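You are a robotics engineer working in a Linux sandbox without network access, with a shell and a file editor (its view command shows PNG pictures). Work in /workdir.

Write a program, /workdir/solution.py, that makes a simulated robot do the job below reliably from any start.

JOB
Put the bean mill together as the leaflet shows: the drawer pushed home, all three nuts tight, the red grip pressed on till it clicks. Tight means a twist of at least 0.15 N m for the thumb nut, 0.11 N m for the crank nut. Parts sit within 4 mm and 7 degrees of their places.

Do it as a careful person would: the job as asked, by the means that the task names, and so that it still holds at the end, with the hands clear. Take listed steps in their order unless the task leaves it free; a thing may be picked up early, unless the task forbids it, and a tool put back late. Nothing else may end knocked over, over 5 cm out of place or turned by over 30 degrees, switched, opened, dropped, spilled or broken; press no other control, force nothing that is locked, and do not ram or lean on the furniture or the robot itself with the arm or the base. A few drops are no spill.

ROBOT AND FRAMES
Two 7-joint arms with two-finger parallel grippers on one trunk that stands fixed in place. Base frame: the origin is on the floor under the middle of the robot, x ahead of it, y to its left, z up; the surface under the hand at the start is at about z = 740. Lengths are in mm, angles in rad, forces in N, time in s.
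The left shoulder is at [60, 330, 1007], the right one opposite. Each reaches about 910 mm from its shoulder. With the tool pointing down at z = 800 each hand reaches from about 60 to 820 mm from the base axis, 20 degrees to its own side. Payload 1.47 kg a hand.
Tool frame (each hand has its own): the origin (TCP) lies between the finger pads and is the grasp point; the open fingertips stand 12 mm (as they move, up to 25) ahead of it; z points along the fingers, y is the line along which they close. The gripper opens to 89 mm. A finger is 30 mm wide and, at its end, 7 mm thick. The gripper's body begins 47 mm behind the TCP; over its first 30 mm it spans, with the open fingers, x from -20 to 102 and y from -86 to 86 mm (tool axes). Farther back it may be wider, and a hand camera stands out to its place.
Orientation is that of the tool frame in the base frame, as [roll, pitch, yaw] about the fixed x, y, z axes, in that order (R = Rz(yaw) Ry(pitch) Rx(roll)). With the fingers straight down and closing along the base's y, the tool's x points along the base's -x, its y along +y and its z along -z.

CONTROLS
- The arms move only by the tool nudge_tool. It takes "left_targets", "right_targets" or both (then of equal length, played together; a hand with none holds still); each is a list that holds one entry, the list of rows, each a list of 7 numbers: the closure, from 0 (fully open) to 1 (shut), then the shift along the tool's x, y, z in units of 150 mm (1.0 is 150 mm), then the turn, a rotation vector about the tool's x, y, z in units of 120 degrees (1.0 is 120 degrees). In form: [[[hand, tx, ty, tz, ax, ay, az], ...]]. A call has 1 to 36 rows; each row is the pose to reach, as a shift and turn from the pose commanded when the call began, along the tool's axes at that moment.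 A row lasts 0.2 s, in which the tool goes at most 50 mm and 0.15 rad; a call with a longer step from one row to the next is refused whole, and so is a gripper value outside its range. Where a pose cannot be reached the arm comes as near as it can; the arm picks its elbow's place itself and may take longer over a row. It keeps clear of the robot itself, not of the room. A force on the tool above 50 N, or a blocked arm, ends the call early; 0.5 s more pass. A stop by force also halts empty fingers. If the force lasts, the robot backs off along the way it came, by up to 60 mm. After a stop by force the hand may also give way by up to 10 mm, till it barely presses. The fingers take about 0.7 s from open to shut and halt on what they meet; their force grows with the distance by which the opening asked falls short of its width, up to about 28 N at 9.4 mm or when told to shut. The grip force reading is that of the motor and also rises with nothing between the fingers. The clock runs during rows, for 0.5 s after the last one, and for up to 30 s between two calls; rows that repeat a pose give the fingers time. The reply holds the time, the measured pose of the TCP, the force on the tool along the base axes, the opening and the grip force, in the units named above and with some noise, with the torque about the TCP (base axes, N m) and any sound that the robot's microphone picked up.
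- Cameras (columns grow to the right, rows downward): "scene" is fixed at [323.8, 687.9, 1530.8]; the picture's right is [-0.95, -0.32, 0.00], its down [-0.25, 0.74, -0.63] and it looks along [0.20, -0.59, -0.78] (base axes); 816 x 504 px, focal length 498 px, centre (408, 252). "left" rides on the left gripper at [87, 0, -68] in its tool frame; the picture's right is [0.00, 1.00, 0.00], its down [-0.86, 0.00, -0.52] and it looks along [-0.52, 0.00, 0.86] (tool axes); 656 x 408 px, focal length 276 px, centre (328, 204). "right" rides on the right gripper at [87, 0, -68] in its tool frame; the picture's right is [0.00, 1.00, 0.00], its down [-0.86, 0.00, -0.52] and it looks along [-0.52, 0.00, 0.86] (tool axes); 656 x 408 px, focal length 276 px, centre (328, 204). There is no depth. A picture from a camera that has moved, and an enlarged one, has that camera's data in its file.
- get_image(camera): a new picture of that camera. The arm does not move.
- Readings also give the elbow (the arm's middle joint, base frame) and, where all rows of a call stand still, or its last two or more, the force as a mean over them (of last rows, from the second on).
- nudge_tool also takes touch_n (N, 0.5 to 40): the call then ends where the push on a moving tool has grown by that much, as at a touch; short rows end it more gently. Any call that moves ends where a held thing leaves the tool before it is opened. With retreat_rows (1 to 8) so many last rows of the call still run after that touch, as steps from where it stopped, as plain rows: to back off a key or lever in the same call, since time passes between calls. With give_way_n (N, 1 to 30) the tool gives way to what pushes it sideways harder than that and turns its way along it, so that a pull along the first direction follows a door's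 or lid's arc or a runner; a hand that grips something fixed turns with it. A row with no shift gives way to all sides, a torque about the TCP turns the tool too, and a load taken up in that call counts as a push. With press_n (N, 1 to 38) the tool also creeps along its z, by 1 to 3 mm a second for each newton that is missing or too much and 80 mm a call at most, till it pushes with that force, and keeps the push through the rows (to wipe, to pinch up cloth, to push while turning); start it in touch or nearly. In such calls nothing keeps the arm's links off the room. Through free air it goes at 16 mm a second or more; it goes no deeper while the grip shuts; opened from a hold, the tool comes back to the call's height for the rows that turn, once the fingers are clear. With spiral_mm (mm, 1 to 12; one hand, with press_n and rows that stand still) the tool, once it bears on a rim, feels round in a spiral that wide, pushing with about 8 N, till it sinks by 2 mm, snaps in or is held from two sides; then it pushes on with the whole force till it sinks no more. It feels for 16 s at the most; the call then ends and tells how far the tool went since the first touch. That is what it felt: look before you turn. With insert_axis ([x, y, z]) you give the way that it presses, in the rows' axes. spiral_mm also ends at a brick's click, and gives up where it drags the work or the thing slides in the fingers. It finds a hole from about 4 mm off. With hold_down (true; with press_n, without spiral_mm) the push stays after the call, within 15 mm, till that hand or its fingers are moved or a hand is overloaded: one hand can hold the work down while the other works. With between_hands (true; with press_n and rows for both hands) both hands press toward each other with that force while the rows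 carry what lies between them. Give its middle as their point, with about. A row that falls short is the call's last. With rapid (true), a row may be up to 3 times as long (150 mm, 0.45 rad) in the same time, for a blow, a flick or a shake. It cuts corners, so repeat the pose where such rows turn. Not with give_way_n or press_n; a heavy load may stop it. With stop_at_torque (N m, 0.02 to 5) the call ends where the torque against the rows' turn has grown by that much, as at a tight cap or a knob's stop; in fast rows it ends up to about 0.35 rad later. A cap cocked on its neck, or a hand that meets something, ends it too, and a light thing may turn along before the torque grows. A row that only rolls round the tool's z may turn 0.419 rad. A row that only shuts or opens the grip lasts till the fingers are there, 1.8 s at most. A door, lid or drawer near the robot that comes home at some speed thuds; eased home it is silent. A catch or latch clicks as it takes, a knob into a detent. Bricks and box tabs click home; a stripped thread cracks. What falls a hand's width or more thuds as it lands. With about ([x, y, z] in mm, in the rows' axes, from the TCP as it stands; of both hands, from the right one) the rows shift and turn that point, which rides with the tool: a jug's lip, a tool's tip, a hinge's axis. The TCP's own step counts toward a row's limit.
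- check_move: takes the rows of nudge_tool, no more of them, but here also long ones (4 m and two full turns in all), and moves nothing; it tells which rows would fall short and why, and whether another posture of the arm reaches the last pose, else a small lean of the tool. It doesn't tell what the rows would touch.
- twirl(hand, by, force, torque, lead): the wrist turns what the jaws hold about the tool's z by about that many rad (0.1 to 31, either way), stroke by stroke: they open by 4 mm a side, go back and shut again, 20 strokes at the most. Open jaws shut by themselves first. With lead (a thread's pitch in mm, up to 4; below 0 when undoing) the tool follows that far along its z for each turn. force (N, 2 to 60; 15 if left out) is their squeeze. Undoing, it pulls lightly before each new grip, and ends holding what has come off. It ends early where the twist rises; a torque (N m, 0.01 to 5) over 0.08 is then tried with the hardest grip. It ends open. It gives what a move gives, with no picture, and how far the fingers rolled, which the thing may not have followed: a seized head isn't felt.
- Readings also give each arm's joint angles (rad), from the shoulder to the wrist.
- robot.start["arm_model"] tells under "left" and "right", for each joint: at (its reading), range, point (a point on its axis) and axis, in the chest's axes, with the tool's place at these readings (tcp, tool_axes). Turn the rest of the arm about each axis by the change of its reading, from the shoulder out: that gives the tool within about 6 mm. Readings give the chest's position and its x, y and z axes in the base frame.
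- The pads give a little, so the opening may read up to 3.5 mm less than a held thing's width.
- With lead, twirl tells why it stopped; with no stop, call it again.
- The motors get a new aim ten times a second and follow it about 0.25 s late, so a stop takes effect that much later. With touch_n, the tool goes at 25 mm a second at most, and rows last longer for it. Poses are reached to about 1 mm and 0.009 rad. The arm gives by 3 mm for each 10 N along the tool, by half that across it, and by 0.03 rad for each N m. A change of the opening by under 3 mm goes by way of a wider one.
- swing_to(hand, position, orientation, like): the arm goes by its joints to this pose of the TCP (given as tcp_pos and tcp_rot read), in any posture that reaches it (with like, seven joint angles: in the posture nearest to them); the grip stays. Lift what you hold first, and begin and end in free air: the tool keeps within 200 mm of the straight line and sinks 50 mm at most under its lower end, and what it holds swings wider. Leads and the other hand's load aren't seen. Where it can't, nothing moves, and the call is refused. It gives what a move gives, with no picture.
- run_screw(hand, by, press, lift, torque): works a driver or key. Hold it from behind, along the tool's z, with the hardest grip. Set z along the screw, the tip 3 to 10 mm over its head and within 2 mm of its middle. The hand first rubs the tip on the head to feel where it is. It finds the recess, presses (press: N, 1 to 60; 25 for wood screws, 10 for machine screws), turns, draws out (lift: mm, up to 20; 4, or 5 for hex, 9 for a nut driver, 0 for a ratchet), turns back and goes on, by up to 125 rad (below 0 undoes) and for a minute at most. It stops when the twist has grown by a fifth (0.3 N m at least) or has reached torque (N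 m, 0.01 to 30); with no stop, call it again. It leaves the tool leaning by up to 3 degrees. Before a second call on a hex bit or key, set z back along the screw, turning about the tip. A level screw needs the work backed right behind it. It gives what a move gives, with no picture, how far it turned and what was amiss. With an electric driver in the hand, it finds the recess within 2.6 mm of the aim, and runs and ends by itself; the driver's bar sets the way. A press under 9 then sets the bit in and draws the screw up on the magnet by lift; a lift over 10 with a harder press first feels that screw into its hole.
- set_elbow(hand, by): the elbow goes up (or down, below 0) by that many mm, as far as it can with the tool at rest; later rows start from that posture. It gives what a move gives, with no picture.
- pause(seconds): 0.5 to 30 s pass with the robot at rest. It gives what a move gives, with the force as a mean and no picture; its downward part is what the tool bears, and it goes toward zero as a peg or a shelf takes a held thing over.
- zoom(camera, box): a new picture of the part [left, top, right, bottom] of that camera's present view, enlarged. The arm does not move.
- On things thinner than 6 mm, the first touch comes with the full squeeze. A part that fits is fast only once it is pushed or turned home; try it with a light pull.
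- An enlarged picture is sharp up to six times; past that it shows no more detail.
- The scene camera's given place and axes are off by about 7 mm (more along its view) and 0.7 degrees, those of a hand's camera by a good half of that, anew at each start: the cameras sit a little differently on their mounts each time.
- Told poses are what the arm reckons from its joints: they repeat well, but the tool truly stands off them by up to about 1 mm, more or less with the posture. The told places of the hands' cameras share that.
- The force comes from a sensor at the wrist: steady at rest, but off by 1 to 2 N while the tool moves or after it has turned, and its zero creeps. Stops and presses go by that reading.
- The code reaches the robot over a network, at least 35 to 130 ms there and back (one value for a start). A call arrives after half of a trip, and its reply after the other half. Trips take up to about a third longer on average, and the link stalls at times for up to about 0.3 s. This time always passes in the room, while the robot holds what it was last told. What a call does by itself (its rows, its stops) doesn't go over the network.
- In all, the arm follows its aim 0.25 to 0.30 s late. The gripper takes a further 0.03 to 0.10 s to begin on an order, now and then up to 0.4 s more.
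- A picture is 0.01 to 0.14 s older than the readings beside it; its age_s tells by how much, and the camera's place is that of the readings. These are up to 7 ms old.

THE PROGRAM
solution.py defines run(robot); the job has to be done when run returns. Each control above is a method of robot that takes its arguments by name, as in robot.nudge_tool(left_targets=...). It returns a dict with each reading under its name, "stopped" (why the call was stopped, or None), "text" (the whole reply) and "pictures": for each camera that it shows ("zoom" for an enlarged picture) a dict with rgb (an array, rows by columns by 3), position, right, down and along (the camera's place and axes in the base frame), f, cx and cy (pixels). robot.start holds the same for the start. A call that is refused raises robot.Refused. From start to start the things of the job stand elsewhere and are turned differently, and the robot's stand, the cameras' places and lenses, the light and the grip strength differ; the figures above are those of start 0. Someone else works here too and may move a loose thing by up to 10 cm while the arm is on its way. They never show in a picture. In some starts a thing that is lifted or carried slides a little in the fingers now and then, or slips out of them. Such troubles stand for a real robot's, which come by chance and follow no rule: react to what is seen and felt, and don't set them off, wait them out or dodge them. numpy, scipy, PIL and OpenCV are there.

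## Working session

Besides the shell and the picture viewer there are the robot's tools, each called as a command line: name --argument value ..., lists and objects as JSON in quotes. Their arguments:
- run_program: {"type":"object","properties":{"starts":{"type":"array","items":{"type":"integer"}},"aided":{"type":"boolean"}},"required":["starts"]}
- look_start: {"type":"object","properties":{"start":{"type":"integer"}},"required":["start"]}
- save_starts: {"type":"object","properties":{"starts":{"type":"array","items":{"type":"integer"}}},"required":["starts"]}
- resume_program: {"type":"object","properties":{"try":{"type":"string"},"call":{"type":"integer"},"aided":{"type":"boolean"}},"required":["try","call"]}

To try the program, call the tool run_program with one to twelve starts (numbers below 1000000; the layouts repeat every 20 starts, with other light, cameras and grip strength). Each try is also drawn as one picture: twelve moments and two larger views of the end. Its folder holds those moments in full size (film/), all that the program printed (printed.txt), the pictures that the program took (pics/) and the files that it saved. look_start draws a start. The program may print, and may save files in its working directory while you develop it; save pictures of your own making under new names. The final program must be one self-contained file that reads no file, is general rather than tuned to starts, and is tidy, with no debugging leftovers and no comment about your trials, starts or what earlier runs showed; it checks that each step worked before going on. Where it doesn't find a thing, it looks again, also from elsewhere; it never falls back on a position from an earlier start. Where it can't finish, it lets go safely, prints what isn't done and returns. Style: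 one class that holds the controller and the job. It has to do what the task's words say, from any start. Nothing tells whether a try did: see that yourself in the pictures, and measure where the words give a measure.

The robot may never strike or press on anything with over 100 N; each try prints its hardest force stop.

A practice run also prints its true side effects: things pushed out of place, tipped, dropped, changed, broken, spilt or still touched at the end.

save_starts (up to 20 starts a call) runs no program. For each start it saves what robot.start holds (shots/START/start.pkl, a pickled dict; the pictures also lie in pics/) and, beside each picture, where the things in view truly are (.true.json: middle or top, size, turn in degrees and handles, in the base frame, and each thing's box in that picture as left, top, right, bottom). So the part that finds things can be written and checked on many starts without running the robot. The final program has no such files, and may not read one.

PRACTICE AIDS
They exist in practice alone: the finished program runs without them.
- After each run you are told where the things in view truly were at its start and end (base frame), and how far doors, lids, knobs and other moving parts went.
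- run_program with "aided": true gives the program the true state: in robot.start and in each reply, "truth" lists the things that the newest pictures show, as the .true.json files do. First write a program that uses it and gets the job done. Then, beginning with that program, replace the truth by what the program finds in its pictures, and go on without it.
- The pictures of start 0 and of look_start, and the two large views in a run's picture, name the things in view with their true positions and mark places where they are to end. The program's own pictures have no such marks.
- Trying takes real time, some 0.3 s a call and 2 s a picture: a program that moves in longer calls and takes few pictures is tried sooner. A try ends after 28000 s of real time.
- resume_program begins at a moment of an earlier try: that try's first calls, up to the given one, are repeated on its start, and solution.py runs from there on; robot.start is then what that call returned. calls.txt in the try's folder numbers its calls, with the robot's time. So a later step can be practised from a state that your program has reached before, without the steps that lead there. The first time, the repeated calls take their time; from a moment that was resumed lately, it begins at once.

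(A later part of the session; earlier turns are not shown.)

```bash
cd /workdir; wc -l src/*.py; cat build.sh resume.sh; ls runs | tail -30; cat src/a_geom.py src/b_parts.py
```

```text
   263 src/a_geom.py
   264 src/b_parts.py
   283 src/c_vision.py
    48 src/d_arm.py
   241 src/e_ctl.py
   194 src/f_find.py
   263 src/g_handle.py
   406 src/h_job.py
     4 src/z_run.py
  1966 total
#!/bin/bash
# build.sh [dev file]: without argument the final program
cd /workdir
if [ -z "$1" ]; then cat src/[a-z]_*.py > solution.py; else cat src/[a-y]_*.py dev/devtail.py "$@" > solution.py; fi
python3 -m py_compile solution.py && wc -l solution.py; date
#!/bin/bash
# resume.sh run call devfile...
cd /workdir
python3 - "$1" "$2" > /tmp/resume.py <<'E'
import sys,zlib,base64
print('RESUME=',repr(base64.b64encode(zlib.compress(open(f'runs/{sys.argv[1]}/state{sys.argv[2]}.pkl','rb').read())).decode()));print('RESUME_N=',sys.argv[2])
E
shift 2; ./build.sh /tmp/resume.py "$@"
018_start61
018_start62
018_start63
018_start64
018_start65
018_start66
018_start67
018_start68
018_start69
018_start70
018_start71
019_start72
019_start73
019_start75
019_start77
019_start79
019_start84
020_start80
020_start86
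020_start88
020_start89
020_start92
020_start93
020_start94
020_start95
020_start96
020_start97
020_start98
020_start99
021_start95
"""Assembles the bean mill with two arms.

Lengths are in mm and angles in rad. A pose is a 4 x 4 matrix. The parts are found, measured and
checked by fitting the edges of their shapes to pictures from the hand cameras.
"""
import re
from types import SimpleNamespace

import cv2
import numpy as np
from scipy.ndimage import maximum_filter1d
from scipy.spatial import ConvexHull, cKDTree
from scipy.spatial.transform import Rotation

PI = np.pi
HANDS = ("left", "right")


# ---------------------------------------------------------------------------------------- poses

def at(x=0.0, y=0.0, z=0.0, yaw=0.0):
    """Upright pose at a place."""
    c, s = np.cos(yaw), np.sin(yaw)
    return np.array([[c, -s, 0, x], [s, c, 0, y], [0, 0, 1, z], [0, 0, 0, 1]], float)


def turn(x=0.0, y=0.0, z=0.0):
    """Pure turn by a rotation vector."""
    pose = np.eye(4)
    pose[:3, :3] = Rotation.from_rotvec([x, y, z]).as_matrix()
    return pose


def inverse(pose):
    return np.linalg.inv(pose)


def carry(pose, points):
    """Points given in a pose's frame, in the frame above it."""
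    return np.asarray(points, float) @ pose[:3, :3].T + pose[:3, 3]


def raised(pose, height):
    return at(z=height) @ pose


def nudged(pose, shift, spin=(0, 0, 0)):
    """Pose shifted and turned about its own origin, along the axes of the frame above it."""
    moved = turn(*spin) @ pose
    moved[:3, 3] = pose[:3, 3] + shift
    return moved


def drawn_back(tool, distance):
    """Tool pose moved upward, as steeply as it can between the planes of its pads."""
    return nudged(tool, distance * unit(np.array([0, 0, 1]) - tool[2, 1] * tool[:3, 1]))


def moved_in(frame, pose, step):
    """Pose shifted along the axes of some frame and turned about them, by six numbers."""
    return frame @ at(*step[:3]) @ turn(*step[3:]) @ inverse(frame) @ pose


def difference(start, end):
    """Shift and rotation vector that lead from one pose to another."""
    return end[:3, 3] - start[:3, 3], Rotation.from_matrix(end[:3, :3] @ start[:3, :3].T).as_rotvec()


def yaw_of(pose):
    return np.arctan2(pose[1, 0], pose[0, 0])


def lean_of(pose):
    return np.arccos(np.clip(pose[2, 2], -1, 1))


def upright(pose):
    return at(*pose[:3, 3], yaw_of(pose))


def level_roll(pose):
    """The turn about its own z that brings the y of a lying pose level."""
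    return at(yaw=np.arctan2(pose[2, 1], pose[2, 0]) * (abs(pose[2, 2]) < 0.9))


def wrapped(angle, period=2 * PI):
    return (angle + period / 2) % period - period / 2


def length(vectors):
    return np.linalg.norm(vectors, axis=-1)


def unit(vectors):
    return vectors / (length(vectors)[..., None] + 1e-12)


UPRIGHT, DOWN = np.eye(4), turn(y=PI)


# --------------------------------------------------------------------------------------- shapes

def box(x0, x1, y0, y1, z0, z1, pose=np.eye(4)):
    return SimpleNamespace(profile=None, pose=pose, low=np.minimum([x0, y0, z0], [x1, y1, z1]),
                           high=np.maximum([x0, y0, z0], [x1, y1, z1]))


def lathe(outside, inside=(), pose=np.eye(4), outlined=True):
    """Solid of revolution. Both profiles list (radius, height) from the bottom up."""
    inside = list(inside) or [(0, outside[0][1]), (0, outside[-1][1])]
    profile = np.array(list(outside) + inside[::-1] + [outside[0]], float)
    return SimpleNamespace(profile=profile, pose=pose, outside=np.array(outside if outlined else [], float))


def arc(radius, z, x=0.0, start=0.0, end=2 * PI, rise=0.0):
    share = np.linspace(0, 1, 181)
    angle = start + share * (end - start)
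    return np.c_[x + radius * np.cos(angle), radius * np.sin(angle), z + rise * share]


def rectangle(x0, x1, y0, y1, z, corner=0.5):
    """The four sides of a level rectangle, without its corners."""
    return ([[(x0 + corner, y, z), (x1 - corner, y, z)] for y in (y0, y1)]
            + [[(x, y0 + corner, z), (x, y1 - corner, z)] for x in (x0, x1)])


def square(side, z):
    return rectangle(-side / 2, side / 2, -side / 2, side / 2, z)


def uprights(x0, x1, y0, y1, z0, z1):
    return [[(x, y, z0), (x, y, z1)] for x in (x0, x1) for y in (y0, y1)]


def along_curves(curves, step):
    """Evenly spaced points on polylines, with their tangents."""
    points, tangents = [np.empty((0, 3))], [np.empty((0, 3))]
    for curve in curves:
        curve = np.asarray(curve, float)
        run = np.r_[0, np.cumsum(length(np.diff(curve, axis=0)))]
        count = max(1, round(run[-1] / step))
        spots = (np.arange(count) + 0.5) * run[-1] / count
        piece = np.searchsorted(run, spots) - 1
        tangents.append(unit(curve[piece + 1] - curve[piece]))
        points.append(curve[piece] + tangents[-1] * (spots - run[piece])[:, None])
    return np.vstack(points), np.vstack(tangents)


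def surface(solid, step):
    """Points spread over the surface of a solid."""
    if solid.profile is None:
        ticks = [np.linspace(a, b, int((b - a) / step) + 2) for a, b in zip(solid.low, solid.high)]
        grid = np.stack(np.meshgrid(*ticks), -1).reshape(-1, 3)
        return carry(solid.pose, grid[((grid == solid.low) | (grid == solid.high)).any(1)])
    rings = []
    for a, b in zip(solid.profile, solid.profile[1:]):
        for radius, z in np.linspace(a, b, int(length(b - a) / step) + 1, endpoint=False):
            angle = np.linspace(0, 2 * PI, int(2 * PI * radius / step) + 3, endpoint=False)
            rings.append(np.c_[radius * np.cos(angle), radius * np.sin(angle), np.full(len(angle), z)])
    return carry(solid.pose, np.vstack(rings))


def shape(solids, edges, step, marks=(), colour=None, symmetry=0.0, trim=None):
    """A thing's solids and sharp edges. Marks are edges that count threefold.

    The symmetry is the least turn about z that leaves the thing as it is, 0 for a round one.
    The trim is the colour of the last solid, if it has its own. The blur is how coarsely the thing is looked for.
    """
    plain, marked = along_curves(edges, step), along_curves(marks, step / 3)
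    cloud = np.vstack([surface(solid, max(step, 4.0)) for solid in solids])
    middle = (cloud.min(0) + cloud.max(0)) / 2
    radius = length(cloud - middle).max()
    patches = [patch for patch in ((colour, cloud, 1.0), (trim, surface(solids[-1], 3), 0.6)) if patch[0]]
    return SimpleNamespace(solids=solids, step=step, patches=patches, symmetry=symmetry, cloud=cloud,
                           points=np.vstack([plain[0], marked[0]]), tangents=np.vstack([plain[1], marked[1]]),
                           middle=middle, radius=radius, height=cloud[:, 2].max(), blur=0.8 + radius / 45)


def resting(form, attitude):
    """The pose in which a shape, so turned, rests on level 0 with its middle over the origin."""
    x, y, _ = carry(attitude, form.middle)
    return at(-x, -y, -carry(attitude, form.cloud)[:, 2].min()) @ attitude


def outline(solid, eye):
    """The lines on a solid of revolution that form its outline as seen from a point."""
    x, y, z = carry(inverse(solid.pose), eye)
    lines = []
    for (r0, z0), (r1, z1) in zip(solid.outside, solid.outside[1:]):
        if z1 - z0 > 2:
            cosine = (r0 + (z - z0) * (r1 - r0) / (z1 - z0)) / (np.hypot(x, y) + 1e-9)
            for side in (-1, 1) if abs(cosine) < 0.95 else ():
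                angle = np.arctan2(y, x) + side * np.arccos(cosine)
                lines.append(carry(solid.pose @ at(yaw=angle), [(r0, 0, z0), (r1, 0, z1)]))
    return lines


def hides(solid, points, eye, slack=0.7):
    """Which points a solid hides from the eye."""
    local = inverse(solid.pose)
    points, eye = carry(local, points), carry(local, eye)
    far, rays = length(eye - points), unit(eye - points) + 1e-9
    if solid.profile is None:
        a, b = (solid.low + 0.05 - points) / rays, (solid.high - 0.05 - points) / rays
        return np.maximum(np.minimum(a, b).max(1), slack) < np.minimum(np.maximum(a, b).min(1), far)
    hidden = np.zeros(len(points), bool)
    for (r0, z0), (r1, z1) in zip(solid.profile, solid.profile[1:]):
        if z0 == z1:
            run = (z0 - points[:, 2]) / rays[:, 2]
            radius = length(points[:, :2] + run[:, None] * rays[:, :2])
            hidden |= (run > slack) & (run < far) & ((radius - r0) * (radius - r1) < 0)
        elif r0 or r1:
            slope = (r1 - r0) / (z1 - z0)
            radius, growth = r0 + slope * (points[:, 2] - z0), slope * rays[:, 2]
            a = (rays[:, :2] ** 2).sum(1) - growth ** 2
            b = (points[:, :2] * rays[:, :2]).sum(1) - radius * growth
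            root = b * b - a * ((points[:, :2] ** 2).sum(1) - radius ** 2)
            for sign in (-1, 1):
                run = (sign * np.sqrt(np.abs(root)) - b) / a
                z = points[:, 2] + run * rays[:, 2]
                hidden |= (root > 0) & (run > slack) & (run < far) & ((z - z0) * (z - z1) < 0)
    return hidden


def body(form, pose):
    return SimpleNamespace(shape=form, pose=pose)


def points_of(thing):
    return carry(thing.pose, thing.shape.cloud)


def in_sight(points, eye, bodies):
    """Which points none of the bodies hides from the eye."""
    seen = np.ones(len(points), bool)
    rays = unit(points - eye)
    for other in bodies:
        near = seen & (length(np.cross(carry(other.pose, other.shape.middle) - eye, rays)) < other.shape.radius + 1)
        if near.any():
            local = inverse(other.pose)
            spots, origin = carry(local, points[near]), carry(local, eye)
            seen[near] = ~np.any([hides(solid, spots, origin) for solid in other.shape.solids], axis=0)
    return seen


def visible_edges(form, pose, eye, others=()):
    """Edge points and tangents of a shape, in its own frame, that can be seen from the eye.

    Seen from the side, the edges on a level face fall on one line; that line counts once.
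    """
    local_eye = carry(inverse(pose), eye)
    rims = [line for solid in form.solids if solid.profile is not None for line in outline(solid, local_eye)]
    rim_points, rim_tangents = along_curves(rims, form.step)
    points, tangents = np.vstack([form.points, rim_points]), np.vstack([form.tangents, rim_tangents])
    seen = length(np.cross(tangents, unit(local_eye - points))) > 0.3
    seen &= in_sight(carry(pose, points), eye, [body(form, pose), *others])
    seen, ray = np.flatnonzero(seen), unit(local_eye - form.middle)
    if abs(ray[2]) < 0.3:
        cells = np.c_[points[seen] @ unit(np.cross(ray, (0, 0, 1))), points[seen, 2] / 1.5] / form.step
        seen = seen[np.sort(np.unique(cells.round() @ (1, 1000), return_index=True)[1])]
    return points[seen], tangents[seen]


# ------------------------------------------------------------------------------------ the parts

POST = 68.0
CRANK_ARM = 78.0
KNOB = at(0, -43, 16.5) @ turn(x=PI / 2)
BOARD = at(0, -96, 2) @ turn(x=0.96)

# Brightness, redness and yellowness against the table, as logarithms.
TINTS = {"green": (-0.5, -0.23, 0.05), "cream": (-0.1, 0.05, 0.12), "brass": (-0.1, 0.15, 0.45), "dark": (-0.5, 0, 0),
         "steel": (0, 0.02, 0.04), "red": (-0.55, 0.6, 0.35), "wood": (-0.35, 0.26, 0.44)}


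def nut_shape(radius, height, colour):
    solid = lathe([(9, 0), (9, 4.7), (radius, 4.7), (radius, height - 1), (radius - 0.5, height)],
                  [(3.3, 0), (3.3, height - 0.6), (5.8, height)])
    edges = [arc(radius - 0.5, height), arc(radius, 4.7), arc(9, 0), arc(3.5, 0), arc(5.8, height)]
    return shape([solid], edges, 1.5, [arc(3.3, height - 0.6)], colour)


SHAPES = {
    "leaflet": shape(
        [box(-210, 210, 0, 321, -3, 0, BOARD), box(-207, 207, -35, 96, 0, 80), box(-207, 207, 25, 96, 0, 165)],
        [carry(BOARD, side) for side in rectangle(-210, 210, 0, 87, 0)]
        + [carry(BOARD, [(x, 8, 0), (x, 87, 0)]) for x in range(-200, 201, 80)], 8.0, (), None, 2 * PI),
    "stand": shape(
        [box(-84.7, 84.7, -74.7, 54.7, 0, 13.7), box(-80, -29, -45, 45, 14, 50), box(29, 80, -45, 45, 14, 50),
         box(-82, 82, -47, 47, 50, 61.3), lathe([(33, 62), (33, 70)], [(28.8, 62), (28.8, 70)], outlined=False)]
        + [lathe([(2.9, 62), (2.9, 165), (2.2, 166)], pose=at(x)) for x in (-POST, POST)],
        rectangle(-82, 82, -47, 47, 61.3) + rectangle(-82, 82, -47, 47, 50) + [arc(19.7, 61.5), arc(12, 61.7)]
        + rectangle(-84.7, 84.7, -74.7, 54.7, 13.7) + rectangle(-84.7, 84.7, -74.7, 54.7, 0)
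        + [arc(r, 70, 0, a - 1.25, a + 1.25) for r in (28.8, 33) for a in (0, PI)],
        4.0, [arc(7.3, 61.7), arc(2.2, 166, -POST), arc(2.2, 166, POST)], "green", 2 * PI),
    "block": shape(
        [box(-26, 74, -30, 30, 0, 23.7)],
        rectangle(-26, 74, -30, 30, 23.7) + rectangle(-26, 74, -30, 30, 0) + uprights(-26, 74, -30, 30, 0, 23.7),
        4.0, [arc(7.3, 23.7, 50)], "wood", 2 * PI),
    "drawer": shape(
        [box(-28, 28, -43, 43, 0, 2), box(-28, -25, -43, 43, 0, 31), box(25, 28, -43, 43, 0, 31),
         box(-28, 28, -43, -40, 0, 31), box(-28, 28, 40, 43, 0, 31),
         lathe([(4, 0), (4, 9), (8.6, 9), (8.6, 18.6)], pose=KNOB)],
        rectangle(-28, 28, -43, 43, 31, 4) + rectangle(-25, 25, -40, 40, 31, 3) + rectangle(-28, 28, -43, 43, 2, 4),
        3.0, [carry(KNOB, arc(8.6, z)) for z in (9, 18.6)], "cream", 2 * PI, "brass"),
    "bush": shape(
        [lathe([(6, 0), (7, 1.2), (7, 12), (11, 12), (11, 21)], [(4.4, 0), (4.4, 20), (5.2, 21)])],
        [arc(11, 21), arc(11, 12), arc(7, 1.2), arc(4.5, 0)], 1.5, [arc(4.4, 20)], "brass"),
    "ring burr": shape(
        [lathe([(27.9, 0), (27.9, 25), (27, 26)], [(19, 0), (22.4, 26)]),
         box(-6, 6, 27, 33, 0, 7.5), box(-6, 6, -33, -27, 0, 7.5)],
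        [arc(27.9, 25), arc(22.4, 26), arc(27.9, 0), arc(19.5, 0)], 2.5,
        [[(-6, 28 * s, 7.5), (-6, 33 * s, 7.5), (6, 33 * s, 7.5), (6, 28 * s, 7.5)] for s in (-1, 1)], "dark", PI),
    "spindle": shape(
        [lathe([(4, 0), (4, 20)]), box(-5, 5, -5, 5, 20, 80.6), lathe([(4.9, 80.6), (4.9, 121.2)]),
         box(-3.5, 3.5, -3.5, 3.5, 121.2, 131.2), lathe([(2.9, 131.2), (2.9, 146), (2.2, 147)])],
        uprights(-5, 5, -5, 5, 20, 80.6) + uprights(-3.5, 3.5, -3.5, 3.5, 121.2, 131.2), 1.5,
        square(10, 80.6) + square(10, 20) + square(7, 131.2) + [arc(2.2, 147)], None, PI / 2),
    "cone burr": shape(
        [lathe([(16.7, 0), (11, 18), (11, 28)], [(5.25, 0), (5.25, 28)])],
        [arc(16.7, 0), arc(11, 28), *square(10.8, 0)], 1.8, square(10.5, 28), "dark", PI / 2),
    "auger": shape(
        [lathe([(10.4, 0), (10.4, 32)], [(5.25, 0), (5.25, 32)]), lathe([(18.5, 1), (18.5, 8)], outlined=False)],
        [arc(10.4, 31.7), arc(19, 20.5, 0, PI, -PI, -11.5)], 1.8, square(10.5, 32), "steel", 2 * PI),
    "hopper": shape(
        [lathe([(32, 0), (32, 12), (47, 46), (47, 58)],
               [(28.5, 0), (28.5, 6), (22.6, 6), (22.6, 8.5), (43.8, 47), (43.8, 58)])],
        [arc(47, 58), arc(43.8, 58), arc(32, 0), arc(22.6, 6.4)], 3.5, (), "cream"),
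    "bridge": shape(
        [box(-80, 80, -11, 11, 0, 9.8), lathe([(10.8, 9.8), (10.8, 30)], [(5.3, 9.8), (5.3, 29), (6.3, 30)])],
        rectangle(-80, 80, -11, 11, 9.8) + rectangle(-80, 80, -11, 11, 0), 3.5,
        [arc(10.8, 30), arc(5.3, 29), arc(3.6, 9.8, -POST), arc(3.6, 9.8, POST)], "green", PI),
    "thumb nut": nut_shape(12.8, 15, "brass"),
    "crank": shape(
        [lathe([(11, 0), (11, 12)], [(3.7, 0), (3.7, 12)]), box(9, 84, -7, 7, 0, 5),
         lathe([(3.9, 5), (3.9, 23), (3.2, 24)], pose=at(CRANK_ARM))],
        [arc(11, 12), arc(11, 0), arc(7.9, 5, CRANK_ARM, -PI / 2, PI / 2), arc(3.2, 24, CRANK_ARM)]
        + [[(10, 7.1 * s, z), (CRANK_ARM, 7.9 * s, z)] for s in (-1, 1) for z in (0, 5)],
        2.0, square(7.4, 12), "steel", 2 * PI),
    "crank nut": nut_shape(11.3, 17, "steel"),
    "grip": shape(
        [lathe([(9.2, 0), (11.7, 14), (12.7, 24), (11.8, 30), (9.2, 34)])],
        [arc(9.2, 34), arc(9.2, 0), arc(4.2, 0)], 1.5, (), "red"),
}

# How a part lies when it has fallen on its side.
SIDES = {"drawer": turn(y=PI / 2), "bush": turn(y=1.3), "ring burr": turn(y=PI / 2), "spindle": turn(y=PI / 2),
         "cone burr": turn(y=1.77), "auger": turn(y=1.7), "hopper": turn(y=1.26), "bridge": turn(x=PI / 2),
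         "thumb nut": turn(y=PI / 2), "crank": turn(x=PI / 2), "crank nut": turn(y=PI / 2), "grip": turn(y=PI / 2)}

# Level faces above the table on which a part may land.
LEDGES = {"stand": [box(-82, 82, -47, 47, 62, 62), box(-85, 85, -75, -52, 14, 14)],
          "block": [box(-26, 74, -30, 30, 24, 24)]}


# ---------------------------------------------------------------------------------- the gripper

FULLY_OPEN = 88.9


def fingertip(opening):
    """How far the fingertips stand ahead of the TCP: the fingers swing on 55 mm links."""
    return np.sqrt(55 ** 2 - (opening / 2 - 8.985) ** 2) - 29.84


def finger_shape(opening):
    """Both fingers, with the edges that the hand's own camera sees against the background."""
    tip, face = fingertip(opening), opening / 2
    solids, edges = [], []
    for s in (-1, 1):
        solids += [box(-14, 16, s * face, s * (face + 2), tip - 38, tip - 1.6),
                   box(-16, 16, s * (face + 2), s * (face + 6), tip - 39, tip),
                   box(-8, 8, s * (face + 6), s * (face + 13), tip - 45, tip - 8)]
        edges += [[(-14, s * face, tip - 34), (-14, s * face, tip - 6)],
                  [(-10, s * face, tip - 1.6), (12, s * face, tip - 1.6)],
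                  [(9, s * (face + 13), tip - 30), (9, s * (face + 13), tip - 14)],
                  [(17, s * (face + 6), tip - 12), (17, s * (face + 6), tip - 4)]]
    return shape(solids, edges, 0.7)


def hand_boxes(opening):
    """Boxes (x0, x1, y0, y1, z0, z1) round one half of a hand and its wrist; the first two are the finger."""
    tip, face = fingertip(opening), opening / 2
    return np.array([
        (-16, 16, face, face + 6, tip - 39, tip), (-8, 8, face + 6, face + 13, tip - 45, tip - 8),
        (-16, 16, face + 2, face + 17, -47, tip - 38), (-11, 11, face + 10, face + 32, -60, tip - 46),
        (-7, 7, face + 28, 53 + 0.42 * opening, -90, tip - 56), (-24, 29, -1, 53, -80, -47),
        (-38, 38, -1, 53, -290, -80), (72, 110, -1, 14, -102, -64), (30, 80, -1, 6, -130, -85),
        (-58, -30, -1, 20, -122, -79), (-90, 90, -1, 90, -300, -200)], np.float32)


def hand_shape(opening):
    """What of a hand stands in the view of its own camera."""
    return shape([box(*row * (1, 1, side, side, 1, 1)) for row in hand_boxes(opening)[:6] for side in (-1, 1)], (), 50)


def hand_gap(pose, opening, cloud, finger_weight=3):
    """Least distance between a hand and a cloud of points, up to 40 mm; at the fingers it counts by a weight."""
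    boxes = hand_boxes(opening)
    local = ((cloud - pose[:3, 3]) @ pose[:3, :3]).astype(np.float32)
    local[:, 1] = np.abs(local[:, 1])
    local = local[((local > (-130, -1, -340)) & (local < (150, 130, 65))).all(1), None]
    outside = np.maximum(np.maximum(boxes[:, 0::2] - local, local - boxes[:, 1::2]), 0)
    outside[:, :2] *= finger_weight
    return float(np.sqrt(np.einsum("ijk,ijk->ij", outside, outside).min(initial=1600)))


def hand_bottom(pose, opening):
    """The height of a hand's lowest point."""
    slopes = np.array([pose[2, 0], -abs(pose[2, 1]), pose[2, 2]])
    return pose[2, 3] + (hand_boxes(opening).reshape(-1, 3, 2) * slopes[:, None]).min(2).sum(1).min()


# The room that a twirling hand takes up, from its fingertips.
SWEEP = surface(lathe([(36, 0), (42, 40), (72, 54), (72, 86), (112, 88), (112, 150), (70, 160), (70, 330)]), 8)


def hold(width, spot, yaws=np.arange(24) * PI / 12, sides=(0,)):
    """How a thing is gripped: its width there, the fingertips' spot, the hand's yaws and its offsets to the side."""
    leeway = min(3.5, width / 2) if spot else width / 2
    return SimpleNamespace(width=width, leeway=leeway, spot=spot, yaws=yaws, sides=sides, opening=width + 14)


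HOLDS = {
    "stand": hold(66, (0, 0, 63.5), np.array([-5, -1, 1, 5]) * PI / 6),
    "block": hold(60, (52, 0, 8), (0, PI)),
    "drawer": hold(56, (0, -24, 12), (-PI / 2, PI / 2)),
    "bush": hold(22, (0, 0, 13)),
    "ring burr": hold(55.5, (0, 0, 11)),
    "spindle": hold(9.6, (0, 0, 88), np.arange(8) * PI / 4),
    "cone burr": hold(22, (0, 0, 19)),
    "auger": hold(20.6, (0, 0, 23.5)),
    "hopper": hold(6, (0, 0, 47), sides=(-44.5, 44.5)),
    "bridge": hold(21.6, (0, 0, 3), (0, PI)),
    "thumb nut": hold(25, (0, 0, 4)),
    "crank": hold(14, (30, 0, 1.5), (0, PI)),
    "crank nut": hold(22, (0, 0, 5)),
    "grip": hold(24.8, (0, 0, 12)),
}

# Holds that are good enough to move a part out of a tight corner.
SPARE_HOLDS = {
    "drawer": [hold(56, (0, 15, 12), (-PI / 2, PI / 2)), hold(3.5, (0, 0, 18), (-PI / 2, PI / 2), (-26.5, 26.5))],
    "bridge": [hold(21.6, (0, 0, 16))],
    "crank": [hold(7.8, (CRANK_ARM, 0, 9))],
}

# A part that leans by more than this has tumbled.
TUMBLED = 0.7

# Where a part that has tumbled is gripped: its width, and the levels nearest to its foot and to its top.
WAISTS = {"drawer": (56, 12, 20), "bush": (22, 12, 19), "ring burr": (60, 10, 18), "spindle": (10, 68, 68),
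          "cone burr": (28, 6, 14), "auger": (37, 8, 15), "hopper": (68, 6, 8), "bridge": (21.6, 24, 24),
          "thumb nut": (25, 6, 13), "crank": (22, 4, 12), "crank nut": (22, 7, 15), "grip": (24.8, 16, 26)}


def grasps(way, tilt):
    """Tool poses in a part's frame that grip it, tilted about the line along which the fingers close."""
    x, y, z = way.spot
    inset = np.clip(20 * tilt, -7, 7)
    z = max(z, 1.5 + (16 - abs(inset)) * abs(np.sin(tilt)))
    return np.array([at(x, y, z, yaw) @ at(y=side) @ DOWN @ turn(y=tilt) @ at(inset, 0, -fingertip(way.width))
                     for yaw in way.yaws for side in way.sides])


def turning_grasps(name, inset, depth):
    """Slanting tool poses in a part's frame, by which it can be given a quarter turn from the table to the table."""
    width, low, high = WAISTS[name]
    return np.array([at(0, 0, level, yaw) @ DOWN @ turn(y=side * tilt) @ at(edge, 0, depth - fingertip(width))
                     for slant in (0.1, 0.57, 0.71, 0.86, 1.0, 1.3)
                     for tilt, level in ((slant, high), (PI - slant, low))
                     for side in (-1, 1) for edge in {-inset, inset} for yaw in np.arange(24) * PI / 12])


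def endwise_grasps(height):
    """Tool poses in a part's frame that grip it between its foot and its top."""
    return np.array([at(0, 0, height / 2, yaw) @ turn(x=side * PI / 2) @ at(edge, 0, 5 - fingertip(height))
                     for side in (-1, 1) for edge in (-8, 0, 8) for yaw in np.arange(24) * PI / 12])


def seat(pose, entry, caught, drop=0.0, on_spindle=np.inf, lever=None, spiral=None):
    """Where a part sits on the stand, and how it gets there.

    Heights count from the seat. At the entry the part first meets the mill, once caught it slides home by itself,
    and at the drop the fingers must let it. Above on_spindle it is threaded over the spindle, which may lean.
    A part with a lever is keyed: a turn moves the key as if it were that far out.
    One with a spiral may be rubbed round that widely to find its hole.
    """
    return SimpleNamespace(pose=pose, entry=entry, caught=caught, drop=drop, on_spindle=on_spindle, lever=lever,
                           spiral=spiral, square=bool(lever) and on_spindle < 0)


SEATS = {
    "drawer": seat(at(0, -6.5, 15), 0, 0),
    "bush": seat(at(z=50), 12, 6, spiral=4),
    "ring burr": seat(at(z=62), 8, 4, lever=30),
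    "spindle": seat(at(z=51), 20, 7, spiral=5),
    "cone burr": seat(at(z=71), 127, 50, 39, -9, 14),
    "auger": seat(at(z=99), 99, 20, 7, -9, 14),
    "hopper": seat(at(z=82), 116, 3.5, 0, 9),
    "bridge": seat(at(z=140), 58, 5, 0, 28, 68, spiral=3),
    "thumb nut": seat(at(POST, 0, 156), 10, 4, spiral=4),
    "crank": seat(at(z=172.2), 26, 4.5, 0, -9, 14),
    "crank nut": seat(at(z=190), 8, 3.5, 0, -9, spiral=4),
    "grip": seat(at(CRANK_ARM, 0, 177), 19, 9, spiral=4),
}
THREAD = 6.2
LEEWAY = 43.0
BETWEEN_HANDS = (430, 0)
THUMB_NUT_TORQUE = 0.25
CRANK_NUT_TORQUE = 0.18

# Offsets (ahead, aside, twist) at which a part that catches is tried again.
FEELERS = ((0, 0, 0), (0, 0, 0), (1.2, 0, 0), (-1.2, 0, 0), (0, 0, 1), (0, 0, -1), (0, 1.2, 0), (0, -1.2, 0),
           (2.4, 0, 0), (-2.4, 0, 0), (0, 0, 2), (0, 0, -2), (3.6, 0, 0), (-3.6, 0, 0))

# Offsets (back, aside) from which a hand may look past its load.
PEERS = ((70, 0), (60, 40), (60, -40), (0, 60), (0, -60), (-50, 0), (0, 110), (0, -110), (130, 0), (-130, 0))

INVENTORY = ("leaflet", "stand", "hopper", "block", "spindle", "bridge", "drawer", "ring burr", "cone burr", "auger",
             "grip", "bush", "thumb nut", "thumb nut", "crank", "crank nut")

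# The table is surveyed in lanes (hand, y) and rows (the camera's x, the hand's tilt, the stretch of x in view).
LANES = (("left", 290), ("left", 50), ("right", -190))
ROWS = ((420, 0.1, (190, 450)), (520, 0.45, (400, 660)), (640, 0.6, (620, 910)))
```

```bash
cd /workdir; cat src/c_vision.py src/d_arm.py
```

```text
# ------------------------------------------------------------------------------------- pictures

def make_view(picture, correction=np.eye(4)):
    """A picture with its camera's pose, as brightness and two boosted colour channels."""
    camera = np.eye(4)
    axes = np.stack([picture["right"], picture["down"], picture["along"]], 1)
    camera[:3, :3], camera[:3, 3] = Rotation.from_matrix(axes).as_matrix(), picture["position"]
    logs = np.log(picture["rgb"].astype(np.float32) + 12)
    channels = logs @ np.array([[1 / 3, 1, 0.5], [1 / 3, -1, 0.5], [1 / 3, 0, -1]], np.float32)
    return SimpleNamespace(camera=camera @ correction, f=picture["f"], channels=channels, fields={}, covers=[],
                           centre=np.array([picture["cx"], picture["cy"]]) - 0.5,
                           size=np.array(channels.shape[1::-1]), free=np.ones(channels.shape[:2], np.uint8))


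def project(view, points):
    local = (np.asarray(points, float) - view.camera[:3, 3]) @ view.camera[:3, :3]
    return view.centre + view.f * local[..., :2] / np.maximum(local[..., 2:], 1)


def on_level(view, pixels, z):
    """Where the rays through pixels meet a level plane."""
    flat = (np.asarray(pixels, float) - view.centre) / view.f
    rays = np.concatenate([flat, np.ones_like(flat[..., :1])], -1) @ view.camera[:3, :3].T
    return view.camera[:3, 3] + rays * (z - view.camera[2, 3]) / np.minimum(rays[..., 2:], -1e-3)


def in_frame(view, pixels, border=2):
    return ((pixels >= border) & (pixels < view.size - 1 - border)).all(-1)


def pixels_per_mm(view, point):
    return view.f / max((point - view.camera[:3, 3]) @ view.camera[:3, 2], 30)


def sample(image, pixels):
    """Interpolated values of an image at a 2D array of pixels."""
    return cv2.remap(image, pixels.astype(np.float32), None, cv2.INTER_LINEAR)


def edge_field(view, blur=0.0):
    """Thin edges as vectors at twice the angle of their normal; all clear edges count about alike."""
    blur = round(2 * blur) / 2
    if 0 not in view.fields:
        smooth = np.dstack([cv2.GaussianBlur(view.channels[..., :1], (0, 0), 1.0),
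                            cv2.GaussianBlur(view.channels[..., 1:], (0, 0), 1.5)])
        dx, dy = (cv2.Scharr(smooth, -1, i, 1 - i) / 32 for i in (1, 0))
        field = np.dstack([(dx * dx - dy * dy).sum(2), 2 * (dx * dy).sum(2)])
        power = length(field) + 1e-12
        floor = 12 * np.median(power) + 1e-5
        peak = cv2.dilate(power, np.ones((5, 5), np.uint8))
        weight = (power / peak) ** 2 * peak / (peak + floor) * (0.6 + 0.4 * peak / (peak + 1e-3))
        view.fields[0] = (field * (weight / power)[..., None]).astype(np.float32)
    if blur not in view.fields:
        view.fields[blur] = cv2.GaussianBlur(view.fields[0], (0, 0), blur) * float(np.hypot(1, blur / 0.8))
    return view.fields[blur]


def projected_edges(view, pose, points, tangents):
    """Pixels of edge points, their normals, and those normals at twice their angle."""
    pixels = project(view, carry(pose, points))
    tx, ty = unit(project(view, carry(pose, points + 0.1 * tangents)) - pixels).T
    return pixels, np.c_[-ty, tx], np.c_[ty * ty - tx * tx, -2 * tx * ty]


def edge_profiles(view, pose, edges, offsets):
    """Strength of like-directed picture edges at offsets (pixels) across each edge point."""
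    pixels, normals, doubled = projected_edges(view, pose, *edges)
    spots = pixels[:, None] + offsets[:, None] * normals[:, None]
    sideways = normals[:, None, ::-1] * (1.5, -1.5)
    field = sum(sample(edge_field(view), spots + k * sideways) for k in (-1, 0, 1)) / 3
    return np.maximum(2 * (field * doubled[:, None]).sum(2) - length(field), 0), pixels, normals


def sighted(form, pose, views):
    """Each view that shows enough of a shape, with the edges that it shows."""
    result = []
    for view in views:
        others = [cover for cover in view.covers if cover.shape is not form]
        points, tangents = visible_edges(form, pose, view.camera[:3, 3], others)
        inside = in_frame(view, project(view, carry(pose, points)))
        if inside.sum() >= 8:
            result.append((view, (points[inside], tangents[inside])))
    return result


def agreement(form, pose, views, tolerance=0.45, doubt=5):
    """How well the pictures show a shape's edges at a pose, from 0 to 1."""
    strengths = [np.zeros(doubt)]
    for view, edges in sighted(form, pose, views):
        reach = max(1.0, tolerance * pixels_per_mm(view, carry(pose, form.middle)))
        strengths.append(edge_profiles(view, pose, edges, np.linspace(-reach, reach, 15))[0].max(1))
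    return float(np.concatenate(strengths).mean())


def fit(form, guess, views, freedom, reach=2.0, frame=None):
    """Draws a shape's edges onto those in the pictures and returns its pose.

    The freedom is the expected error of the guess: three shifts along the axes of a frame, and three turns about them.
    """
    frame = at(*guess[:3, 3]) if frame is None else frame
    pose, moved = guess, np.zeros(6)
    for number, width in enumerate(np.geomspace(reach, 0.25, 9)):
        if number % 4 == 0:
            shown = sighted(form, pose, views)
        system, pull = np.eye(6), -moved
        for view, edges in shown:
            scale = pixels_per_mm(view, carry(pose, form.middle))
            spread = max(width * scale, 1.2)
            offsets = np.linspace(-2.5 * spread, 2.5 * spread, int(6 * spread) | 1)
            strength, pixels, normals = edge_profiles(view, pose, edges, offsets)
            odds = strength ** 2 * np.exp(-0.5 * (offsets / spread) ** 2)
            miss = odds @ offsets / (odds.sum(1) + 1e-9) / scale
            steps = [moved_in(frame, pose, step) for step in np.diag(freedom) * 0.01]
            slopes = np.stack([((project(view, carry(step, edges[0])) - pixels) * normals).sum(1)
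                               for step in steps], 1) / (0.01 * scale)
            weighted = slopes.T * odds.max(1) / (spread / scale + 0.3) ** 2
            system, pull = system + weighted @ slopes, pull + weighted @ miss
        change = np.linalg.solve(system, pull)
        moved = moved + change
        pose = moved_in(frame, pose, freedom * change)
    return pose


def search(form, poses, shifts, views, blur):
    """The best match among some poses, each tried at many shifts."""
    scores = np.zeros((len(poses), len(shifts)))
    for row, pose in enumerate(poses):
        middle = carry(pose, form.middle)
        for view, (points, tangents) in sighted(form, pose, views):
            skip = len(points) // max(160, 60000 // len(shifts)) + 1
            pixels, _, doubled = projected_edges(view, pose, points[::skip], tangents[::skip])
            slide = project(view, middle + shifts) - project(view, middle)
            field = edge_field(view, blur * pixels_per_mm(view, middle))
            values = sample(field, slide.astype(np.float32)[:, None] + pixels.astype(np.float32))
            scores[row] += skip * values.reshape(len(shifts), -1) @ doubled.astype(np.float32).ravel()
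    row, column = np.unravel_index(scores.argmax(), scores.shape)
    return nudged(poses[row], shifts[column])


def best_of(found):
    """The entry with the highest score among some of the form (score, pose)."""
    return max(found, key=lambda entry: entry[0])


def in_fingers(form, guess, view, tool, swing=0.45):
    """Score and pose of a held shape that may have slid between the fingers, and turned by up to an angle."""
    pads = tool @ at(z=18) @ turn(y=np.arctan2(*guess[:3, 2] @ tool[:3, (0, 2)]))
    ray = unit(carry(guess, form.middle) - view.camera[:3, 3])
    shifts = disc(1 + 22 * swing, 0.6)
    shifts = shifts[np.abs(shifts[:, 0]) < 1.5] @ view.camera[:3, :3].T
    angles = np.linspace(-swing, swing, 2 * int(swing * form.radius / 1.2) + 1)
    turns = [(pads, (0, 1, 0)), (pads, (0.3, 0, 0)), (guess, (0, 0, 1))][:3 if form.symmetry else 2]

    def refined(pose):
        pose = fit(form, pose, [view], (2, 0.3, 2, 0.01, 0.03, 0.02), 0.8, pads)
        shift, spin = difference(guess, pose)
        return agreement(form, pose, [view], 0.3) - 0.004 * length(shift) - 0.1 * length(spin), pose

    found = [refined(guess)]
    for frame, axis in turns * 2:
        best = best_of(found)[1]
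        for start in (best, guess, nudged(best, -4 * ray), nudged(best, 4 * ray)):
            poses = [moved_in(frame, start, np.r_[0, 0, 0, axis] * angle) for angle in angles]
            found.append(refined(search(form, poses, shifts, [view], 0.5)))
    return best_of(found)


def merit(form, pose, views, tolerance):
    """How likely it is that a shape is at a pose: enough of its edges must show, and its colours."""
    doubt = sum(len(visible_edges(form, pose, view.camera[:3, 3])[0]) for view in views) // 5 + 1
    return agreement(form, pose, views, tolerance, doubt) - off_colour(form, pose, views)


def pin_down(form, guess, views, floor):
    """Score and pose of a shape that lies near a guess and above a floor, at any slant, from several sides."""
    chance, found = np.random.default_rng(0), []
    for blurs in ((1.0, 0.6), (3.0, 2.0, 2.0, 1.4, 1.0, 0.6)):
        pose = guess
        for blur in blurs:
            middle = at(*carry(pose, form.middle))
            spins = np.c_[np.zeros((50, 3)), chance.normal(size=(50, 3)) * np.linspace(0, 0.12 * blur, 50)[:, None]]
            shifts = np.vstack([disc(3 * blur, blur) + (0, 0, 2 * blur * level) for level in range(-3, 4)])
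            pose = search(form, [moved_in(middle, pose, spin) for spin in spins], shifts, views, 0.6 * blur)
        pose = fit(form, pose, views, (2, 2, 2, 0.1, 0.1, 0.1), 1.5, at(*carry(pose, form.middle)))
        sunk = max(floor - 3 - carry(pose, form.cloud)[:, 2].min(), 0)
        found.append((merit(form, pose, views, 0.6) - 0.03 * sunk, pose))
    return best_of(found)


def yaws(form, step, attitude=UPRIGHT):
    """Turns about the vertical that move no point of a shape farther than the step from one to the next."""
    period = form.symmetry if abs(attitude[2, 2]) > 0.9 else 2 * PI
    count = int(period * length(carry(attitude, form.points - form.middle)[:, :2]).max() / step) + 1
    return wrapped(np.arange(count) / count, 1) * period


def scan(form, poses, spots, views, blur):
    """For each spot, the best score of a shape's upper edges there, and which of the poses gives it."""
    scores, weights = np.zeros((2, len(poses), len(spots)), np.float32)
    crowns = [visible_edges(form, pose, np.array([0, 0, 400.0])) for pose in poses]
    for view in views:
        near = np.flatnonzero(in_frame(view, project(view, spots), -form.radius / 2))
        field = np.dstack([edge_field(view, 1.5 * blur) * view.free[..., None], view.free])
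        for batch in np.array_split(near, len(near) // 4000 + 1) if len(near) else ():
            centres = ((spots[batch] - view.camera[:3, 3]) @ view.camera[:3, :3]).astype(np.float32)
            for row, (pose, crown) in enumerate(zip(poses, crowns)):
                points, tangents = (edge[np.linspace(0, len(edge) - 1, 40).astype(int)] for edge in crown)
                doubled = projected_edges(view, nudged(pose, spots[batch].mean(0)), points, tangents)[2]
                arms = (carry(pose, points) @ view.camera[:3, :3]).astype(np.float32)
                x, y, z = (centres[:, None, k] + arms[:, k] for k in range(3))
                u, v = (float(view.f) * w / z + float(c) for w, c in zip((x, y), view.centre))
                values = cv2.remap(field, u, v, cv2.INTER_NEAREST).reshape(len(batch), -1)
                scores[row, batch] += values @ np.c_[doubled, np.zeros(40)].astype(np.float32).ravel()
                weights[row, batch] += values[:, 2::3].sum(1)
    scores /= weights + 30
    return scores.max(0), scores.argmax(0)


def off_colour(form, pose, views):
    """How much the colours at a pose differ from the shape's own, each in the view where it comes nearest."""
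    rings = np.vstack([arc(radius, 0)[::4] for radius in (form.radius + 12, form.radius + 50, 130)])
    total = 0.0
    for colour, points, weight in form.patches:
        misses = [0.4]
        for view in views:
            own = project(view, carry(pose, points[::len(points) // 150 + 1]))
            around = project(view, rings + carry(pose, form.middle))
            if in_frame(view, own).mean() > 0.5 and in_frame(view, around).mean() > 0.1:
                own, around = (np.median(sample(view.channels, pixels[None, in_frame(view, pixels)])[0], axis=0)
                               for pixels in (own, around))
                misses.append(length((own - around - TINTS[colour]) * (0.3, 1, 1)))
        total += max(weight * min(misses) - 0.08, 0)
    return total


def blank(thing, view, wholly):
    """Wipes a known thing, or just its edges, out of a view, so that nothing else is taken for it."""
    form = thing.shape
    pose = thing.pose if wholly else fit(form, thing.pose, [view], (1.5, 1.5, 0, 0, 0, 0))
    for solid in form.solids if wholly else ():
        hull = cv2.convexHull(project(view, carry(pose, surface(solid, 8))).astype(np.int32))
        cv2.fillConvexPoly(view.free, hull, 0)
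        cv2.polylines(view.free, [hull], True, 0, 9)
    for _, (points, tangents) in sighted(form, pose, [view]):
        strokes = np.stack([project(view, carry(pose, points + k * form.step * tangents)) for k in (-0.5, 0.5)], 1)
        thickness = int(3 + 2.5 * min(pixels_per_mm(view, pose[:3, 3]), 5))
        cv2.polylines(view.free, list(strokes.astype(np.int32)), False, 0, thickness)
    view.fields = {0: edge_field(view) * view.free[..., None]}
    view.covers = [cover for cover in view.covers if cover is not thing] + [thing]


def sightings(form, views, spots, blur, attitude=UPRIGHT, count=12):
    """Likely poses of a shape that rests on one of many spots: (score, pose), the best first."""
    slim = form.radius > 45 or abs(attitude[2, 2]) < 0.9
    poses = [at(yaw=angle) @ resting(form, attitude) for angle in yaws(form, 3.5 * blur if slim else 12, attitude)]
    turns = np.linspace(-2, 2, 5) * blur / form.radius if slim else yaws(form, 4)
    scores, choices = scan(form, poses, spots, views, blur)
    found, top = [(0, np.eye(4))], scores.max()
    for _ in range(count):
        best = scores.argmax()
        if scores[best] < 0.4 * top:
            break
        scores[length(spots - spots[best]) < 8 + 3 * blur] = -1
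        guess = at(*spots[best]) @ poses[choices[best]]
        near = [view for view in views if in_frame(view, project(view, carry(guess, form.points))).mean() > 0.2]
        flips = [moved_in(at(*pivot), guess, (0, 0, 0, 0, 0, PI)) for pivot in (guess[:3, 3], spots[best]) if slim]
        for start in (guess, *flips):
            guesses = [moved_in(at(*spots[best]), start, (0, 0, 0, 0, 0, angle)) for angle in turns]
            for group in filter(None, ([view for view in near if view.hand == hand] for hand in HANDS)):
                pose = search(form, guesses, disc(3 * blur, blur / 2), group, blur / 2)
                pose = fit(form, pose, group, (3, 3, 0, 0, 0, 0.03), blur / 2)
                score = agreement(form, pose, group, blur / 2, len(form.points) // (6 if form.radius < 200 else 2))
                found.append((score - off_colour(form, pose, near), pose))
    return sorted(found, key=lambda entry: -entry[0])


def disc(radius, step):
    """Level shifts on a grid, out to a radius."""
    ticks = np.arange(-int(radius / step), int(radius / step) + 1) * step
    grid = np.stack(np.meshgrid(ticks, ticks, [0.0]), -1).reshape(-1, 3)
    return grid[length(grid) <= radius]


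# ----------------------------------------------------------------------------------- kinematics

def make_arm(model, chest):
    tool = at(*model["tcp"])
    tool[:3, :3] = Rotation.from_matrix(np.transpose(model["tool_axes"])).as_matrix()
    return SimpleNamespace(rest=np.array(model["at"]), limits=np.array(model["range"]), tool=chest @ tool,
                           points=carry(chest, model["point"]), axes=unit(np.array(model["axis"]) @ chest[:3, :3].T),
                           sense=np.sign(tool[:3, 2] @ model["axis"][6]))


def forward(arm, joints):
    """Tool poses and Jacobians for rows of joint angles."""
    poses, axes, points = np.tile(np.eye(4), (len(joints), 1, 1)), [], []
    for axis, point, angles in zip(arm.axes, arm.points, (joints - arm.rest).T):
        axes.append(poses[:, :3, :3] @ axis)
        points.append(poses[:, :3, :3] @ point + poses[:, :3, 3])
        link = np.tile(np.eye(4), (len(joints), 1, 1))
        link[:, :3, :3] = Rotation.from_rotvec(angles[:, None] * axis).as_matrix()
        link[:, :3, 3] = point - link[:, :3, :3] @ point
        poses = poses @ link
    poses, axes, points = poses @ arm.tool, np.stack(axes, 1), np.stack(points, 1)
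    return poses, np.concatenate([np.cross(axes, poses[:, None, :3, 3] - points), 200 * axes], 2).swapaxes(1, 2)


def postures(arm, poses):
    """Elbow-up joint angles for tool poses, and the slack (rad) of each: below 0 it is out of reach."""
    poses = np.asarray(poses)
    out = poses[:, :2, 3] - 200 * poses[:, :2, 2] - arm.points[0, :2]
    joints = np.tile([0, 0.2, 0, 1.9, 0, 1.0, 0], (len(poses), 1))
    joints[:, 0] = np.arctan2(out[:, 1], out[:, 0]) * arm.axes[0, 2]
    for _ in range(30):
        now, jacobians = forward(arm, joints)
        slide = poses[:, :3, 3] - now[:, :3, 3]
        error = np.c_[slide, 200 * np.cross(now[:, :3, 2], poses[:, :3, 2])]
        tipping = np.eye(3) - now[:, :3, 2, None] * now[:, None, :3, 2]
        jacobians[:, 3:] = tipping @ jacobians[:, 3:]
        jacobians[:, :, 2] = 0
        flipped = jacobians.swapaxes(1, 2)
        step = np.linalg.solve(flipped @ jacobians + 200 * np.eye(7), flipped @ error[..., None])[..., 0]
        joints += step / np.maximum(1, np.abs(step).max(1, keepdims=True) / 0.4)
    roll = np.arctan2((poses[:, :3, 0] * now[:, :3, 1]).sum(1), (poses[:, :3, 0] * now[:, :3, 0]).sum(1))
    swivel = 0.9 * np.clip(joints[:, 1] - 0.15, -0.6, 0.25)
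    joints[:, 6] = wrapped(joints[:, 6] + roll * arm.sense + swivel)
    spare = np.minimum(joints - arm.limits[:, 0] - (0.2, 0.2, 0, 0.75, 0.2, 0.2, 0.45),
                       arm.limits[:, 1] - joints - (0.2, 0.2, 0, 0.15, 0.2, 0.2, 0.45))
    return joints, np.where(length(error) < 3, spare.min(1), -1.0)
```

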